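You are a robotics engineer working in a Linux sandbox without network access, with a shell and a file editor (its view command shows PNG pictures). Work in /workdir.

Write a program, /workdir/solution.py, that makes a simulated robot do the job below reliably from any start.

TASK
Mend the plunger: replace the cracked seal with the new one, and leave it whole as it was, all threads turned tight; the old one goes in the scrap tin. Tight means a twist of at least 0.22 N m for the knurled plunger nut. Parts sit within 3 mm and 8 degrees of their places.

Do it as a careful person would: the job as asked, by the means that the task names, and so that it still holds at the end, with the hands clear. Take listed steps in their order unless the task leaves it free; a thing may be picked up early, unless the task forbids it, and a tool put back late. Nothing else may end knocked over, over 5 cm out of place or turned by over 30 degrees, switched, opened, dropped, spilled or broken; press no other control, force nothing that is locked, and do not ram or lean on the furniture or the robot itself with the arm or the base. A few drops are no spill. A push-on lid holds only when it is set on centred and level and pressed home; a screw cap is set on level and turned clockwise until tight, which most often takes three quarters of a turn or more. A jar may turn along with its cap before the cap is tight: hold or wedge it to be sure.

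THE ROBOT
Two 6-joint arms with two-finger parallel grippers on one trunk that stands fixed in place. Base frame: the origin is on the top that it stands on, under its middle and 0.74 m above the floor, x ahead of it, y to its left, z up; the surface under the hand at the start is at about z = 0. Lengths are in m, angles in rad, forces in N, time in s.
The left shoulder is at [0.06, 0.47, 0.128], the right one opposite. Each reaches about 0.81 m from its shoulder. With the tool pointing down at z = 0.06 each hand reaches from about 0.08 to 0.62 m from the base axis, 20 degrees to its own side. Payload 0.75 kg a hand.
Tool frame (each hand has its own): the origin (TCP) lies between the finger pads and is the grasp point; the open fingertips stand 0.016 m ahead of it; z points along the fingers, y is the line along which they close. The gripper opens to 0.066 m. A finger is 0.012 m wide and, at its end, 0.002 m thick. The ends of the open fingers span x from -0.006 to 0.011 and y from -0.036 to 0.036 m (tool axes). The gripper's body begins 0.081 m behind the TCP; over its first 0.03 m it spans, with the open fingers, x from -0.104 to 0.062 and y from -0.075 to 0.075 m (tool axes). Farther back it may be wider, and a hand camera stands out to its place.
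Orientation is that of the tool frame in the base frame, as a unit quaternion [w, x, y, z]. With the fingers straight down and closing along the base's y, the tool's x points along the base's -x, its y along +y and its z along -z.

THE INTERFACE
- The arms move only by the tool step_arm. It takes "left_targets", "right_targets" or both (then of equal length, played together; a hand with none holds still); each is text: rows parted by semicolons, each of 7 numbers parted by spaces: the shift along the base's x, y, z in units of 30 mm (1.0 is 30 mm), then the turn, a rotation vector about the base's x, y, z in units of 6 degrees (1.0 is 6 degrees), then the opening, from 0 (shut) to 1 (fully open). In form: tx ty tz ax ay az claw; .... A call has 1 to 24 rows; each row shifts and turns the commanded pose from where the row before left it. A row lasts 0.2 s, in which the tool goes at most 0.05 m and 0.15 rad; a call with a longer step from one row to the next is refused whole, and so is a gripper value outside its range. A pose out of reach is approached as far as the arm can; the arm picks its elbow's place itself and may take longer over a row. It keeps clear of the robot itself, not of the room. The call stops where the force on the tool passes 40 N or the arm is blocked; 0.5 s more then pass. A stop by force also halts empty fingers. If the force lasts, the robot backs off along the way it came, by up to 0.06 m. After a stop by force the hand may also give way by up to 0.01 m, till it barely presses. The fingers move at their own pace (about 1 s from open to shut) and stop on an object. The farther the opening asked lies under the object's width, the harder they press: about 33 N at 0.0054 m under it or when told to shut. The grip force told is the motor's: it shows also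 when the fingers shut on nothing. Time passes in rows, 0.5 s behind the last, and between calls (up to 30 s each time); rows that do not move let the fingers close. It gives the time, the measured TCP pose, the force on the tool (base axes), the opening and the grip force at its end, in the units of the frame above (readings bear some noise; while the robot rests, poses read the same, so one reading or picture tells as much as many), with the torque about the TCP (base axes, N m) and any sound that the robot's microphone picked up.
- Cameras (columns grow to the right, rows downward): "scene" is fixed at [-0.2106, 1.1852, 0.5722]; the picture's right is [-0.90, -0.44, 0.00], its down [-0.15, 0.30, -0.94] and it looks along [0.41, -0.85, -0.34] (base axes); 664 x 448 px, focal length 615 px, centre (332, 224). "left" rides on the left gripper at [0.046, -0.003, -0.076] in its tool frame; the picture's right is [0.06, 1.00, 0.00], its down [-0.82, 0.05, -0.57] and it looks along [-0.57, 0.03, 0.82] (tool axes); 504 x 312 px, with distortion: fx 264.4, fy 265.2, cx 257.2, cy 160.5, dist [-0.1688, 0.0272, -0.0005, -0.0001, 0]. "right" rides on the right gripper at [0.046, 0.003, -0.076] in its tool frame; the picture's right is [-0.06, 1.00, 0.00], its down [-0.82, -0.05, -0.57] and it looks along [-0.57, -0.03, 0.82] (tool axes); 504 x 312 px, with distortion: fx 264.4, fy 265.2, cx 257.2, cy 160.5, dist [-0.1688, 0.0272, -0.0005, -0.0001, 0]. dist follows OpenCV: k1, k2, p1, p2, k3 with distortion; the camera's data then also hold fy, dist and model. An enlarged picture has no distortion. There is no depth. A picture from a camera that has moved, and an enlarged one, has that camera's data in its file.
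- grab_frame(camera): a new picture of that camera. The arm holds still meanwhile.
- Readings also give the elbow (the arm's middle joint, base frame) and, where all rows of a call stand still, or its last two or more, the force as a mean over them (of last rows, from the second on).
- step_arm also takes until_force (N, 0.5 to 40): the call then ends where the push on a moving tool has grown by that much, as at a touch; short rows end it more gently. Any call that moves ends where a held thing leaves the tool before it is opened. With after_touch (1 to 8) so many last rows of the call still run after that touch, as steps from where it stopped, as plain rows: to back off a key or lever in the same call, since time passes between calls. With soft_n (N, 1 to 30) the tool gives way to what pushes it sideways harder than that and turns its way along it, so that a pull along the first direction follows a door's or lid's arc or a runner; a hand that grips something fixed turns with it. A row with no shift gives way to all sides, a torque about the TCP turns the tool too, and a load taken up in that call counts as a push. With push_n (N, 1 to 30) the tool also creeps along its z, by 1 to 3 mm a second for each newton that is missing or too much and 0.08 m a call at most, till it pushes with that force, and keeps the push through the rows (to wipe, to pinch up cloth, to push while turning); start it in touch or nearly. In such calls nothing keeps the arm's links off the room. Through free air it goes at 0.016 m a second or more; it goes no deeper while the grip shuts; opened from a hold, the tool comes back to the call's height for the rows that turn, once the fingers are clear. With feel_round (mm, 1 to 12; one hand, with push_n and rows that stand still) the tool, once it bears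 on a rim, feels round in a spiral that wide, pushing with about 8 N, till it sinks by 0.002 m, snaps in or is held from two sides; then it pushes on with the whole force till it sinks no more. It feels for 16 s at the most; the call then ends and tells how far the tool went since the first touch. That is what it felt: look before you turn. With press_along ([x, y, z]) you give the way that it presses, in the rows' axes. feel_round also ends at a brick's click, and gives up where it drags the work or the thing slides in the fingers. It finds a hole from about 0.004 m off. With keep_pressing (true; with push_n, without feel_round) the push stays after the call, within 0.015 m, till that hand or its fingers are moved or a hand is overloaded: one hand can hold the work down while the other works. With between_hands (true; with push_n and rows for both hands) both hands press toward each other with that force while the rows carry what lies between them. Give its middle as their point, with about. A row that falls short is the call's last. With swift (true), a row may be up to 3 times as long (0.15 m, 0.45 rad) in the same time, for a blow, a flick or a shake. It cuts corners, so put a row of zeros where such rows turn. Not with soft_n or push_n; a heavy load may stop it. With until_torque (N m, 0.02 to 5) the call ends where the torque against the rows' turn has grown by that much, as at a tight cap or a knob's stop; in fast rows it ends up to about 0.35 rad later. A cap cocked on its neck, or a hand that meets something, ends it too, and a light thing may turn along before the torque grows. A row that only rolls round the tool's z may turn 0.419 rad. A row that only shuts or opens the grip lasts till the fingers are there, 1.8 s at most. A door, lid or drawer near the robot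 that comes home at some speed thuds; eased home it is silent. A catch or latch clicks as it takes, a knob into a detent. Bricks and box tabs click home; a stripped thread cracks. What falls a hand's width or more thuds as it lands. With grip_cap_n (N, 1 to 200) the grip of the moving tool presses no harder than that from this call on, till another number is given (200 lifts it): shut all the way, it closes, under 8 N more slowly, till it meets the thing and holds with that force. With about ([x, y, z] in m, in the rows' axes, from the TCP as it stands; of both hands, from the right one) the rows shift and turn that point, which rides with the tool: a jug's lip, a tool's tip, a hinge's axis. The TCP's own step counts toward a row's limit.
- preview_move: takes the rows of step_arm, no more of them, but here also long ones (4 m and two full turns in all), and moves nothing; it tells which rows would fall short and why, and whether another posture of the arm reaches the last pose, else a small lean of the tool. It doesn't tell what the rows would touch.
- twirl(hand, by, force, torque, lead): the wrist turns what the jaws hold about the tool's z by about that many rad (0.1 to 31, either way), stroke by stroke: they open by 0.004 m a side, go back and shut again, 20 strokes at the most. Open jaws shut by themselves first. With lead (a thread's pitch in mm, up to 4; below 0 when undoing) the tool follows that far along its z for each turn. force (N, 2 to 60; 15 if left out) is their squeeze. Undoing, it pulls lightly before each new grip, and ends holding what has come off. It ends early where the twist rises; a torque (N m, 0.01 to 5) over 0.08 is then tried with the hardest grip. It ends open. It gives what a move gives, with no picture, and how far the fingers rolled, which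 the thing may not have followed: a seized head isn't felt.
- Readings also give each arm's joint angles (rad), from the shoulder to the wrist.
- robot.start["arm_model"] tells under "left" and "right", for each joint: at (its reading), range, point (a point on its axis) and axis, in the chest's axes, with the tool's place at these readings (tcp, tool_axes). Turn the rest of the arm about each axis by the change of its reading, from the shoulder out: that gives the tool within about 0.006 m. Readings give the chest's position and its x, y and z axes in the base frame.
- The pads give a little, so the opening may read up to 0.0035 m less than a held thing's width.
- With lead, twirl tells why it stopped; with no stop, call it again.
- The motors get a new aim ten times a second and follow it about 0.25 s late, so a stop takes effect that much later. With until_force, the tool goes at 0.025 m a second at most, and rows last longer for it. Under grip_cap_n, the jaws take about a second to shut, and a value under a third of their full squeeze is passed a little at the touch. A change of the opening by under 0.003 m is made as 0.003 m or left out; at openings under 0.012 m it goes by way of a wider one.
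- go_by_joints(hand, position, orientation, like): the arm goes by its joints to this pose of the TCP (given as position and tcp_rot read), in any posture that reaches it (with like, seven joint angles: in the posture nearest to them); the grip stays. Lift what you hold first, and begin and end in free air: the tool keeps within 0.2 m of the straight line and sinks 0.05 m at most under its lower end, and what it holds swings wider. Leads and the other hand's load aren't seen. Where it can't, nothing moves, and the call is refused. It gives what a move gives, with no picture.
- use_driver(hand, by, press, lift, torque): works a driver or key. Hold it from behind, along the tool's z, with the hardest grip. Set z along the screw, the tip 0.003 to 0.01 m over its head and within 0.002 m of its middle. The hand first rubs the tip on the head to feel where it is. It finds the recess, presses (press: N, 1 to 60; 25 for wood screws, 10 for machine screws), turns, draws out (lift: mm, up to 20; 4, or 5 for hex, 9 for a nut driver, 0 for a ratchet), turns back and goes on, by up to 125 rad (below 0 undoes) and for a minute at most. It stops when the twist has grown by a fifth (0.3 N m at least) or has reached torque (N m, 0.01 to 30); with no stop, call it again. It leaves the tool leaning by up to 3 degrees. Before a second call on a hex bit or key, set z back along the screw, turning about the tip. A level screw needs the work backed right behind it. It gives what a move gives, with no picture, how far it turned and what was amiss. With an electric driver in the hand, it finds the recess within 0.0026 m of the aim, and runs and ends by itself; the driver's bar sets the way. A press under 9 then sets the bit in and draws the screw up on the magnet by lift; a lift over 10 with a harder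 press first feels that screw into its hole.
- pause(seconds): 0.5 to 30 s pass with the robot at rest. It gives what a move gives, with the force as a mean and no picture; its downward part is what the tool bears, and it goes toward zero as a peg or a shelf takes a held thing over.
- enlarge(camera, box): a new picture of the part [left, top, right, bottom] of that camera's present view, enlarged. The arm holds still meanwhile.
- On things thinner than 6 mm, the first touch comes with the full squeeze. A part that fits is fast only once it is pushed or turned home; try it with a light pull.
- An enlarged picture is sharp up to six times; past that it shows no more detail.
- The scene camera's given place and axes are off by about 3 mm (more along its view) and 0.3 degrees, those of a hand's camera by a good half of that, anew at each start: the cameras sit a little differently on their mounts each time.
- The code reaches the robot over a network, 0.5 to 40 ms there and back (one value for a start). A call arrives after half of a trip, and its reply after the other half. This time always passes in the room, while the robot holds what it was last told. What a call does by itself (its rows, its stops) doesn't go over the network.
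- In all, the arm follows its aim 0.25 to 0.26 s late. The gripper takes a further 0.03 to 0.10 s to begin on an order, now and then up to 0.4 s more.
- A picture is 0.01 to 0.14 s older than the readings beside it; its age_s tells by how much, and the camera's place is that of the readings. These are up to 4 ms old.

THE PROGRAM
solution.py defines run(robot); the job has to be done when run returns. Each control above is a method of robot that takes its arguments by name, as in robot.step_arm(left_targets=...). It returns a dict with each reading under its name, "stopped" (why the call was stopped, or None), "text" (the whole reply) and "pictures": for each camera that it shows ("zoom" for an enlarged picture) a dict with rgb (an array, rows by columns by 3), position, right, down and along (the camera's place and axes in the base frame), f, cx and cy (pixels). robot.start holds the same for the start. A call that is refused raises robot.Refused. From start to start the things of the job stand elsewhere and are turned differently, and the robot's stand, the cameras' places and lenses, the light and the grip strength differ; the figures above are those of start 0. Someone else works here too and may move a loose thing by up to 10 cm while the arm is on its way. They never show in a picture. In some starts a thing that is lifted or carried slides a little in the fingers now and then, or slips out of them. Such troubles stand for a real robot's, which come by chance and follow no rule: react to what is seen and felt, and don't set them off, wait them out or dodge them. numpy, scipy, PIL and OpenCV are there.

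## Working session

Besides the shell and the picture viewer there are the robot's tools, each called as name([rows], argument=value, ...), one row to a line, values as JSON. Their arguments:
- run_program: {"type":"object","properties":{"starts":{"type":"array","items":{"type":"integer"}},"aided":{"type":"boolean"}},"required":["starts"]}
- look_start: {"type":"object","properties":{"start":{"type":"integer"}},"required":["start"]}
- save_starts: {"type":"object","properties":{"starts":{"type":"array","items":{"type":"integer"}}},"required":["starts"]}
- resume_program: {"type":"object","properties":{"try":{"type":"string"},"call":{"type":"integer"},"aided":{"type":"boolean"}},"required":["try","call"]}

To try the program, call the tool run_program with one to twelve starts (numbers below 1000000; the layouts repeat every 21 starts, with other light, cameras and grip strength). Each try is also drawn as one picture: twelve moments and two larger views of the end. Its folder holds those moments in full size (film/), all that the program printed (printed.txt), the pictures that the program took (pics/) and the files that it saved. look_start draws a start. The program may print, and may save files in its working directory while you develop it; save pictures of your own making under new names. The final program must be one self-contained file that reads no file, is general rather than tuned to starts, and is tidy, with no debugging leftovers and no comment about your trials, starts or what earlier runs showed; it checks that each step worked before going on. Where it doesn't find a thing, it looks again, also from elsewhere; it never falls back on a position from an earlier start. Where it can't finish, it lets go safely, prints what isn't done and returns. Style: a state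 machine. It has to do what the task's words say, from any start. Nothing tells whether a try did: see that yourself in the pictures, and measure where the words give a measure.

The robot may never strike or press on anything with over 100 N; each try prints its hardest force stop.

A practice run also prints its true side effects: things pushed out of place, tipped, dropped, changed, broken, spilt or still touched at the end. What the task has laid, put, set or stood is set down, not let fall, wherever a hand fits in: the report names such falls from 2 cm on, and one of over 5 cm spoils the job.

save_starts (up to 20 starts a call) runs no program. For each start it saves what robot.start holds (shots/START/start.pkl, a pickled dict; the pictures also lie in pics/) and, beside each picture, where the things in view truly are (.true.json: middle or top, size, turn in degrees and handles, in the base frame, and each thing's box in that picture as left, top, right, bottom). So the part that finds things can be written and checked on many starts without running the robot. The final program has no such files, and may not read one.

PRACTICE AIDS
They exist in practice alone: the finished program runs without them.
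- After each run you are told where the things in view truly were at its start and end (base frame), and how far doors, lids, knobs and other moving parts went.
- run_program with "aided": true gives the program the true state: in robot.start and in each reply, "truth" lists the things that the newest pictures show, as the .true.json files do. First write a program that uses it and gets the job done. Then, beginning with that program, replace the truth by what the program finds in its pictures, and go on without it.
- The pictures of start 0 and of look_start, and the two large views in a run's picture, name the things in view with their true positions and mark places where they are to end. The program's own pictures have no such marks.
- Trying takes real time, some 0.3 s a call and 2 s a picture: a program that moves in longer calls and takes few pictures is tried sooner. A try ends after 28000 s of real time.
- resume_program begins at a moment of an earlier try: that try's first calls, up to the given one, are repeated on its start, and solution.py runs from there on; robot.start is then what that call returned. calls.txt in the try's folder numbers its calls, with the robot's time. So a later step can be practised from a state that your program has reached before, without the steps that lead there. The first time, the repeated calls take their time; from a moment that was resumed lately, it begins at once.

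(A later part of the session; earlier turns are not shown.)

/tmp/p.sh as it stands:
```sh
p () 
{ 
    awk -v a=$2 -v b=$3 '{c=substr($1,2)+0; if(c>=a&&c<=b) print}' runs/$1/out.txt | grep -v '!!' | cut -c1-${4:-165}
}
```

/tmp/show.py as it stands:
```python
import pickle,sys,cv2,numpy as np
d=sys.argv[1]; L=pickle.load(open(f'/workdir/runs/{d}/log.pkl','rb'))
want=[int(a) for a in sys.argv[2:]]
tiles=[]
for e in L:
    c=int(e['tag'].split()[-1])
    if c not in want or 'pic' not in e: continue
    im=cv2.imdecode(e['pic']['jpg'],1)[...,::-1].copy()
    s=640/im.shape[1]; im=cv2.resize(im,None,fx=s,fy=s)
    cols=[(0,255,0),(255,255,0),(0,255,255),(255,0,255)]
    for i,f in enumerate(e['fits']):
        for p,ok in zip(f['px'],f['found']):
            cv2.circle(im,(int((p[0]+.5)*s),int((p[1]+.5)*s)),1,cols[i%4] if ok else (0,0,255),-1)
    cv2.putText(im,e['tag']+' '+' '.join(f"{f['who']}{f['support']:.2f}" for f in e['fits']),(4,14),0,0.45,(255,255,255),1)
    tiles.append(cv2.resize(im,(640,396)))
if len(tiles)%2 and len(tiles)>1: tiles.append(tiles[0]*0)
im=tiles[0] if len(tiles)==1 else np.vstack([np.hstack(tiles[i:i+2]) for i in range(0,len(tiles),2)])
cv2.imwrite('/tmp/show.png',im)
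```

View /workdir/runs/014_start39/film.png

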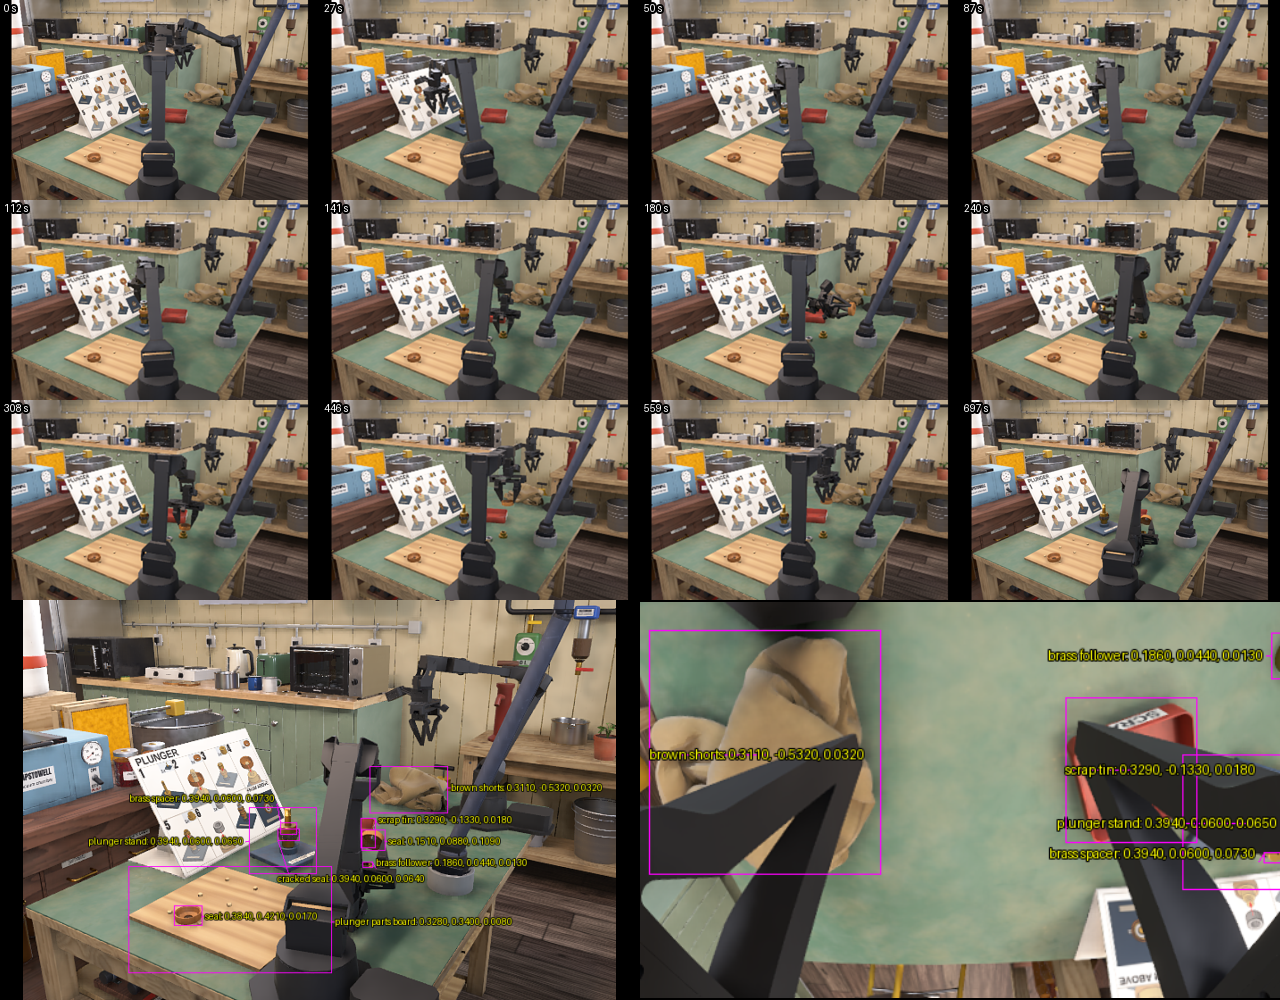

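```bash
cd /workdir; . /tmp/p.sh; grep -n "DROP" runs/014_start*/out.txt | cut -c1-150; echo; n=$(grep DROP runs/014_start31/out.txt | head -1 | sed 's/^\[\([0-9]*\).*/\1/'); p 014_start31 $n $((n+75)) 170
```

```text
runs/014_start23/out.txt:52:[69 100s] DROP nut table [282.7  76.8 101.8] yaw -126 lean 51
runs/014_start25/out.txt:47:[67 95s] DROP nut table [162.3  31.4 104.1] yaw -140 lean 59
runs/014_start25/out.txt:72:[121 217s] DROP follower table [212.8 249.9  95.8] yaw 12 lean 46
runs/014_start28/out.txt:62:[90 123s] DROP follower board [409.9 281.8 118.2] yaw 25 lean 54
runs/014_start31/out.txt:51:[62 105s] DROP nut table [276.3 103.7 101.7] yaw 17 lean 49
runs/014_start41/out.txt:69:[97 148s] DROP follower table [174.  139.6 102.8] yaw -16 lean 58
runs/014_start41/out.txt:91:[140 213s] DROP spacer board [348.8 285.7 139.9] yaw 33 lean 76

[62 105s]    roll 0.01 T 0.02 [397.9 145.1 163.1]
[62 105s] DROP nut table [276.3 103.7 101.7] yaw 17 lean 49
[65 113s] RECOVER nut
[70 122s] SEARCH nut
[72 127s]    candidates nut ['[331.4 -83.2   1.2]t90/-156', '[288.3 266.3  -0.6]t89/-93'] er nut[310, 130, 17]t90/99.0
[72 127s]    plan_grip right [326.6 -85.3  27.8] yaw -156 lean -16
[75 136s]    find_stand right [384.1 142. ] s0.79/717 [-6.   0.5 -0.5] 1.2  stand[394, 141, 65]
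[79 146s]    locate nut False [331.4 -83.2   1.2] t90/-156 s0.47/120 er nut[310, 130, 17]t90/99.0
[84 163s]    locate nut False [288.3 266.3  -0.6] t89/-93 s0.41/163 er nut[310, 130, 17]t90/99.0
[86 165s]    candidates nut ['[315.4 124.7   0.8]t102/-161', '[327.7   3.5  14. ]t6/14'] er nut[310, 130, 17]t90/99.0
[86 165s]    plan_grip left [308.2 122.2  26.7] yaw -161 lean -32
[88 172s]    locate nut False [315.4 124.7   0.8] t102/-161 s0.41/134 er nut[310, 130, 17]t90/99.0
[90 175s]    locate nut False [327.7   3.5  14. ] t6/14 s0.46/128 er nut[310, 130, 17]t90/99.0
[93 181s]    candidates nut ['[330.7 135.   -0.4]t97/-167', '[338.4 204.7  13.2]t88/-91'] er nut[310, 130, 17]t90/99.0
[93 181s]    plan_grip left [338.4 205.2  41.4] yaw -91 lean 16
[95 186s]    locate nut True [325.9 163.8  18.5] t86/-178 s0.87/127 er nut[310, 130, 17]t90/99.0
[95 186s]    plan_grip left [320.6 163.6  45.5] yaw -178 lean -16
[97 190s]    locate nut True [320.1 182.   24.7] t89/-178 s0.75/108 er nut[310, 130, 17]t90/99.0
[97 190s]    plan_grip left [314.8 181.8  51.4] yaw -178 lean -16
[99 192s]    locate nut True [318.8 186.3  24.2] t90/-178 s0.70/118 er nut[310, 130, 17]t90/99.0
[99 192s]    plan_grip left [313.5 186.1  50.7] yaw -178 lean -16
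[99 192s] FETCH nut
[99 192s]    plan_grip left [313.5 186.1  50.7] yaw -178 lean -16
[101 193s]    locate nut True [319.  176.5  17.7] t91/-178 s0.70/123 er nut[310, 130, 17]t90/99.0
[101 193s]    plan_grip left [313.7 176.3  44.3] yaw -178 lean -16
[103 195s]    settle [-1.1  0.6 -2.9] -> [ 0.2 -0.1  0.7] 1
[104 196s] SETBACK Setback('the fingers missed the nut')
[104 196s] RECOVER nut
[110 209s] FETCH nut
[110 209s]    plan_grip left [313.8 176.3  44.4] yaw 2 lean 42
[113 214s]    locate nut True [337.2 207.9  18.2] t109/-88 s0.70/111 er nut[310, 127, 16]t90/98.0
[113 214s]    plan_grip left [337.3 206.9  47.6] yaw -88 lean 8
[115 219s]    locate nut True [341.  174.1  26.1] t90/-178 s0.70/125 er nut[310, 127, 16]t90/98.0
[115 219s]    plan_grip left [337.5 174.   53.5] yaw 2 lean 32
[117 224s]    locate nut True [340.5 210.7  19. ] t107/-86 s0.76/108 er nut[310, 127, 16]t90/98.0
[117 224s]    plan_grip left [340.6 209.7  48.3] yaw -86 lean 8
[119 228s]    locate nut True [353.1 174.5  26.5] t94/-178 s0.71/125 er nut[310, 127, 16]t90/98.0
[119 228s]    plan_grip left [348.  174.3  53.7] yaw 2 lean 42
[119 228s] SEARCH nut
[121 231s]    candidates nut ['[410.5  99.   -0.6]t92/-142', '[461.7   3.4   2.3]t91/-139'] er nut[310, 127, 16]t90/98.0
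[121 231s]    plan_grip left [411.3  99.6  27.6] yaw 38 lean 8
[124 239s]    locate nut True [403.   84.   -1.8] t99/-88 s0.67/124 er nut[310, 127, 16]t90/98.0
[124 239s]    plan_grip left [403.2  78.7  25.7] yaw -88 lean -16
[127 247s]    locate nut True [412.3  67.5 -11.3] t80/-87 s0.76/119 er nut[310, 127, 16]t90/98.0
[127 247s]    plan_grip right [412.4  65.6  17.5] yaw 93 lean 24
[132 260s]    locate nut False [412.3  67.5 -11.3] t80/-87 s0.40/113 er nut[310, 127, 16]t90/98.0
[132 260s]    plan_grip right [459.1   1.1  29.7] yaw 41 lean 32
[134 263s]    locate nut False [461.7   3.4   2.3] t91/-139 s0.29/126 er nut[310, 127, 16]t90/98.0
```

```bash
cd /workdir; python3 /tmp/show.py 014_start31 72 86 88 93 95 101 113 124
```

```text
(no output)
```

View /tmp/show.png

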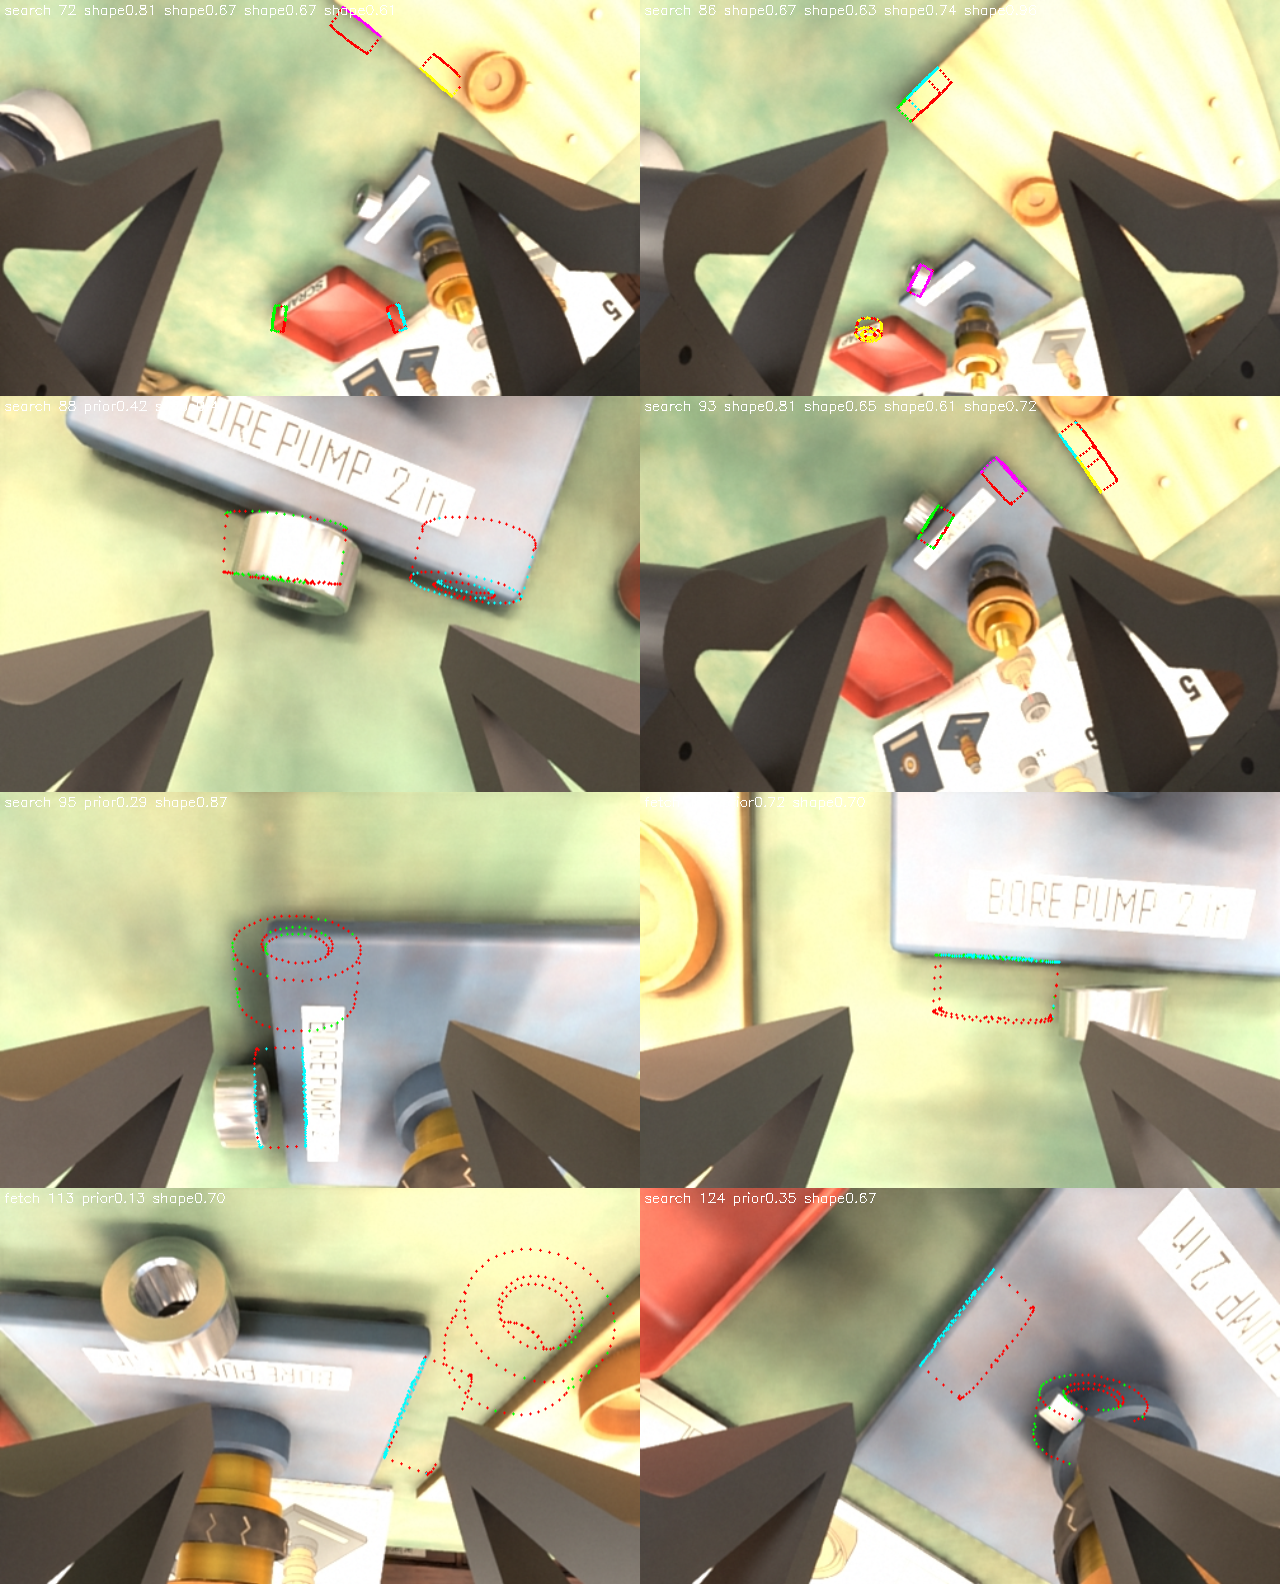

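```bash
cd /workdir; . /tmp/p.sh; grep -v "roll\|settle\|!!" runs/014_start41/out.txt | awk '/FETCH cracked/{f=1} f' | cut -c1-160 | head -90
```

```text
[411 522s] FETCH cracked seal
[414 529s]    find_stand right [390.  197.1] s0.70/776 [-0.2  1.  -0. ] 5.4  stand[409, 186, 65]
[416 531s]    sight_tin True s1.00/113 [2. 1.] [315.3  12.7] ap tin[332, 6, 18]
[416 531s]    find_tin [315.3  12.7] ap tin[332, 6, 18]
[418 535s]    locate cracked seal True [193.8  -8.2   5.4] t3/14 s0.77/255 seal[410, 185, 64] seal[410, 186, 94] d seal[195, -10, 8]
[424 541s]    take cracked seal [ 2.8  0.  21.7] p-3 0.0498 32.7
[426 542s]    hold True [ 2.5 -0.4 20.9] p-0.2 s0.77/233 gap 0.0498
[426 542s] PUT_IN_TIN cracked seal
[428 544s]    hold True [ 2.5 -0.4 21.3] p0.5 s0.76/231 gap 0.0498
[428 544s]    sight_tin True s1.00/77 [0.3 0.2] [331.7   8.6] ap tin[332, 6, 18]
[430 545s]    hold True [ 2.4 -0.4 21.4] p0.7 s0.77/231 gap 0.0498
[430 545s]    sight_tin False s0.71/75 [0.4 0.3] [331.7   8.6] ap tin[332, 6, 18]
[432 548s]    hold True [ 2.9 -0.4 21. ] p-3.7 s0.76/221 gap 0.0492
[432 548s]    sight_tin True s0.96/72 [1.6 0.9] [327.8  17.3] ap tin[332, 6, 18]
[432 548s]    find_tin [327.8  17.3] ap tin[332, 6, 18]
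[434 552s]    hold True [ 2.9 -0.4 20.9] p-3.6 s0.76/221 gap 0.0492
[434 552s]    sight_tin False s0.66/59 [0.5 0.3] [327.8  17.3] ap tin[332, 6, 18]
[436 554s]    hold True [ 2.8 -0.4 21. ] p-3.5 s0.78/222 gap 0.0492
[436 554s]    sight_tin True s0.88/85 [1.6 1.1] [329.3  18.4] ap tin[332, 6, 18]
[436 554s]    find_tin [329.3  18.4] ap tin[332, 6, 18]
[438 558s]    hold True [ 2.9 -0.4 20.8] p-3.4 s0.74/222 gap 0.0492
[438 558s]    sight_tin False s0.70/76 [0.4 0.2] [329.3  18.4] ap tin[332, 6, 18]
[440 561s]    hold True [ 2.9 -0.4 20.9] p-3.3 s0.77/222 gap 0.0492
[440 561s]    sight_tin True s0.88/81 [1.7 1.1] [329.6  19.2] ap tin[332, 6, 18]
[440 561s]    find_tin [329.6  19.2] ap tin[332, 6, 18]
[442 564s]    hold True [ 2.9 -0.4 20.8] p-3.4 s0.77/222 gap 0.0492
[442 564s]    sight_tin False s0.62/79 [0.4 0.2] [329.6  19.2] ap tin[332, 6, 18]
[444 567s]    hold True [ 2.9 -0.4 20.8] p-3.6 s0.77/222 gap 0.0492
[444 567s]    sight_tin True s0.89/80 [1.5 1. ] [328.8  17.7] ap tin[332, 6, 18]
[444 567s]    find_tin [328.8  17.7] ap tin[332, 6, 18]
[444 567s] SETBACK Setback('the scrap tin does not show from above')
[444 567s] RECOVER cracked seal
[449 573s] PUT_IN_TIN cracked seal
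[451 577s]    hold True [ 3.  -0.4 20.8] p-3.4 s0.76/222 gap 0.0492
[451 577s]    sight_tin False s0.58/48 [1.  0.3] [328.8  17.7] ap tin[332, 6, 18]
[453 580s]    hold True [ 3.  -0.4 20.8] p-3.6 s0.75/222 gap 0.0492
[453 580s]    sight_tin True s0.90/82 [1.5 1. ] [328.4  17.2] ap tin[332, 6, 18]
[453 580s]    find_tin [328.4  17.2] ap tin[332, 6, 18]
[455 583s]    hold True [ 3.  -0.4 20.7] p-3.4 s0.77/222 gap 0.0492
[455 583s]    sight_tin False s0.69/54 [0.7 0.3] [328.4  17.2] ap tin[332, 6, 18]
[457 586s]    hold True [ 2.5 -0.4 21. ] p-4.0 s0.76/221 gap 0.0486
[457 586s]    sight_tin True s0.88/83 [1.7 1. ] [328.7  17.2] ap tin[332, 6, 18]
[457 586s]    find_tin [328.7  17.2] ap tin[332, 6, 18]
[459 589s]    hold True [ 2.6 -0.4 20.7] p-4.1 s0.77/221 gap 0.0486
[459 589s]    sight_tin False s0.65/57 [0.7 0.3] [328.7  17.2] ap tin[332, 6, 18]
[461 592s]    hold True [ 2.6 -0.4 20.9] p-3.9 s0.76/221 gap 0.0486
[461 592s]    sight_tin True s0.89/80 [1.6 1. ] [328.3  17.8] ap tin[332, 6, 18]
[461 592s]    find_tin [328.3  17.8] ap tin[332, 6, 18]
[463 595s]    hold True [ 3.6 -0.3 26.3] p-3.8 s0.78/228 gap 0.0483
[463 595s]    sight_tin False s0.75/71 [0.6 0.2] [328.3  17.8] ap tin[332, 6, 18]
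[465 598s]    hold True [ 3.6 -0.4 26.6] p-3.8 s0.77/230 gap 0.0483
[465 598s]    sight_tin True s0.91/100 [1.4 0.8] [327.7  17. ] ap tin[332, 6, 18]
[465 598s]    find_tin [327.7  17. ] ap tin[332, 6, 18]
[467 602s]    hold True [ 3.6 -0.4 26.3] p-3.7 s0.78/227 gap 0.0483
[467 602s]    sight_tin False s0.74/69 [0.5 0.3] [327.7  17. ] ap tin[332, 6, 18]
[469 605s]    hold True [ 3.8 -0.4 30.2] p-4.0 s0.79/236 gap 0.0483
[469 605s]    sight_tin True s0.91/102 [1.4 0.6] [327.2  16.2] ap tin[332, 6, 18]
[469 605s]    find_tin [327.2  16.2] ap tin[332, 6, 18]
[469 605s] SETBACK Setback('the scrap tin does not show from above')
[469 605s] RECOVER cracked seal
[474 610s] PUT_IN_TIN cracked seal
[476 614s]    hold True [ 4.  -0.4 29.9] p-4.0 s0.79/238 gap 0.0483
[476 614s]    sight_tin False s0.69/77 [0.4 0.2] [327.2  16.2] ap tin[332, 6, 18]
[478 618s]    hold True [ 3.9 -0.4 30.1] p-4.1 s0.77/238 gap 0.0483
[478 618s]    sight_tin True s0.91/102 [1.4 0.7] [327.5  16.3] ap tin[332, 6, 18]
[478 618s]    find_tin [327.5  16.3] ap tin[332, 6, 18]
[480 621s]    hold True [ 3.9 -0.3 29.9] p-3.6 s0.76/237 gap 0.0483
[480 621s]    sight_tin False s0.71/66 [0.6 0.2] [327.5  16.3] ap tin[332, 6, 18]
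[482 624s]    hold True [ 3.9 -0.4 30.1] p-4.0 s0.78/237 gap 0.0483
[482 624s]    sight_tin True s0.94/104 [1.4 0.6] [326.9  16.1] ap tin[332, 6, 18]
[482 624s]    find_tin [326.9  16.1] ap tin[332, 6, 18]
[484 627s]    hold True [ 4.  -0.3 29.9] p-3.6 s0.76/237 gap 0.0483
[484 627s]    sight_tin False s0.73/67 [0.6 0.3] [326.9  16.1] ap tin[332, 6, 18]
[486 630s]    hold True [ 4.  -0.4 30. ] p-4.0 s0.79/237 gap 0.0483
[486 630s]    sight_tin True s0.91/102 [1.4 0.6] [327.5  16.9] ap tin[332, 6, 18]
[486 630s]    find_tin [327.5  16.9] ap tin[332, 6, 18]
[488 633s]    hold True [ 4.  -0.3 29.8] p-3.4 s0.72/238 gap 0.0483
[488 633s]    sight_tin False s0.77/74 [0.5 0.2] [327.5  16.9] ap tin[332, 6, 18]
[490 636s]    hold True [ 4.  -0.4 30.1] p-3.8 s0.78/237 gap 0.0483
[490 636s]    sight_tin True s0.92/103 [1.4 0.6] [327.6  16.4] ap tin[332, 6, 18]
[490 636s]    find_tin [327.6  16.4] ap tin[332, 6, 18]
[492 639s]    hold True [ 4.  -0.3 29.8] p-3.6 s0.76/237 gap 0.0483
[492 639s]    sight_tin False s0.74/74 [0.5 0.3] [327.6  16.4] ap tin[332, 6, 18]
[493 642s] SETBACK Setback('stopped in row 7 (right hand): the held thing left the tool; the commanded pose is now the measured one')
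[493 642s] RECOVER cracked seal
[499 649s] SEARCH cracked seal
[501 654s]    candidates cracked seal ['[261.2  27.3  12.8]t95/172', '[255.6  -6.6  10.6]t94/173'] seal[410, 185, 64] seal[410, 186, 94] d seal[309, 39, 12]t180
[501 654s]    plan_grip right [263.8  26.9  49.3] yaw -8 lean -8
[503 661s]    locate cracked seal False [261.2  27.3  12.8] t95/172 s0.71/134 seal[410, 185, 64] seal[410, 186, 94] d seal[309, 39, 12]t180/87.0
[503 661s]    plan_grip right [247.7  -5.6  45.5] yaw 173 lean -24
```

```bash
cd /workdir; grep -h "start_nut\|slip_over" runs/014_start{25,28,41}/out.txt | cut -c1-110; grep -h -A12 "DROP" runs/014_start{25,28,41,23}/out.txt | grep "cand\|locate\|DROP" | cut -c1-190
```

```text
[201 335s]    slip_over True [  0.7  -0.7 121. ] [-1.1 27.5  4.9 -0.   1.3 -4.1]
[230 362s]    slip_over True [ -0.1   0.7 124.4] [ 1.5 26.5  1.6  0.9 -2.8  4.1]
[253 383s]    slip_over True [  0.6   0.1 123.2] [ 0.2 23.3  4.8  0.5 -1.6 -2.8]
[272 402s]    slip_over True [ -0.2   0.6 122.6] [ 4.7 23.   0.3 -7.1 -2.3 -2. ]
[306 437s]    start_nut True [  1.2  -1.  126.8]
[401 782s]    slip_over True [ -1.1   0.3 123.3] [ -3.4 -14.5   6.    7.1  -6.5  -1. ]
[451 835s]    slip_over True [  1.1  -0.4 117.6] [-1.8 22.4 -0.  -1.7  4.3 -2. ]
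[475 856s]    slip_over True [ -0.2  -0.8 122.4] [-0.8 28.8  6.1 -2.7 -1.8  3. ]
[500 878s]    slip_over True [ -0.9  -0.5 117. ] [-3.5 17.2 -4.1  4.2  6.7  0.5]
[533 910s]    start_nut True [  0.7   0.1 126.1]
[194 290s]    slip_over True [  1.2  -1.3 118.8] [-3.1 16.2  9.6 -1.9 -0.8  1. ]
[220 318s]    slip_over True [ -0.3   0.1 123.6] [  2.2  27.2   9.   -3.  -10.   -1. ]
[250 348s]    slip_over True [  0.5  -1.  122.2] [ 0.9 13.1  8.5 -1.2 -3.5  6.8]
[275 371s]    slip_over True [ -1.1   0.6 122.1] [-2.8 19.7  0.9 -1.  -4.  -2. ]
[334 429s]    start_nut True [ -0.   -0.4 126.8]
[67 95s] DROP nut table [162.3  31.4 104.1] yaw -140 lean 59
[78 119s]    candidates nut [] er nut[138, 5, 8]
[80 122s]    candidates nut ['[ 41.6 -35.9  -3.5]t100/-3', '[267.7 -65.3  -3.8]t99/-162'] er nut[138, 5, 8]
[83 130s]    locate nut False [ 41.6 -35.9  -3.5] t100/-3 s0.49/134 er nut[138, 5, 8]
[86 140s]    locate nut False [267.7 -65.3  -3.8] t99/-162 s0.60/126 er nut[138, 5, 8]
[89 147s]    candidates nut ['[375.7  -7.1   6.2]t90/-145'] er nut[138, 5, 8]
[92 155s]    locate nut True [348.8 -26.5  -1. ] t86/-70 s0.68/123 er nut[138, 5, 8]
[94 160s]    locate nut False [348.8 -26.5  -1. ] t86/-70 s0.32/134 er nut[138, 5, 8]
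[121 217s] DROP follower table [212.8 249.9  95.8] yaw 12 lean 46
[131 237s]    candidates follower ['[264.4 270.6   4.8]t2/-32', '[264.4 270.6   4.7]t2/-31'] llower[259, 272, 22]
[134 244s]    locate follower False [264.4 270.6   4.8] t2/-32 s0.48/116 llower[280, 341, 22]
[136 247s]    candidates follower [] llower[280, 341, 22]
[138 253s]    candidates follower ['[287.1 338.8   5.3]t0/-5', '[287.1 338.8   5.3]t0/-5'] llower[280, 341, 22]
[140 260s]    locate follower True [281.3 340.9   9.9] t1/-23 s0.96/185 llower[280, 341, 22]
[90 123s] DROP follower board [409.9 281.8 118.2] yaw 25 lean 54
[100 142s]    candidates follower ['[455.3 293.7   6.9]t1/159'] llower[453, 303, 22]
[103 150s]    locate follower True [452.8 297.9   8.3] t1/169 s0.94/186 llower[453, 303, 22]
[97 148s] DROP follower table [174.  139.6 102.8] yaw -16 lean 58
[107 170s]    candidates follower ['[227.8 127.9  -1.8]t2/136', '[227.8 127.9  -1.8]t2/136'] llower[221, 131, 13]
[110 178s]    locate follower True [235.9 144.4   0.2] t1/97 s0.94/185 llower[244, 158, 13]
[112 180s]    locate follower True [276.5 191.   -0.6] t0/84 s0.94/171 llower[276, 193, 13]
[114 182s]    locate follower True [277.8 190.7   1. ] t1/111 s0.92/181 llower[276, 193, 13]
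[140 213s] DROP spacer board [348.8 285.7 139.9] yaw 33 lean 76
[151 233s]    candidates spacer ['[317.4 278.5  -0.3]t2/25', '[317.5 278.4  -0.5]t2/26'] 
[154 240s]    locate spacer True [314.2 274.3   0.9] t1/31 s0.92/178 
[69 100s] DROP nut table [282.7  76.8 101.8] yaw -126 lean 51
[79 122s]    candidates nut ['[265.5  56.8  -3.2]t4/-65'] er nut[266, 55, 8]
[82 128s]    locate nut True [265.8  56.6  -0.2] t2/-69 s0.88/162 er nut[266, 55, 8]
```

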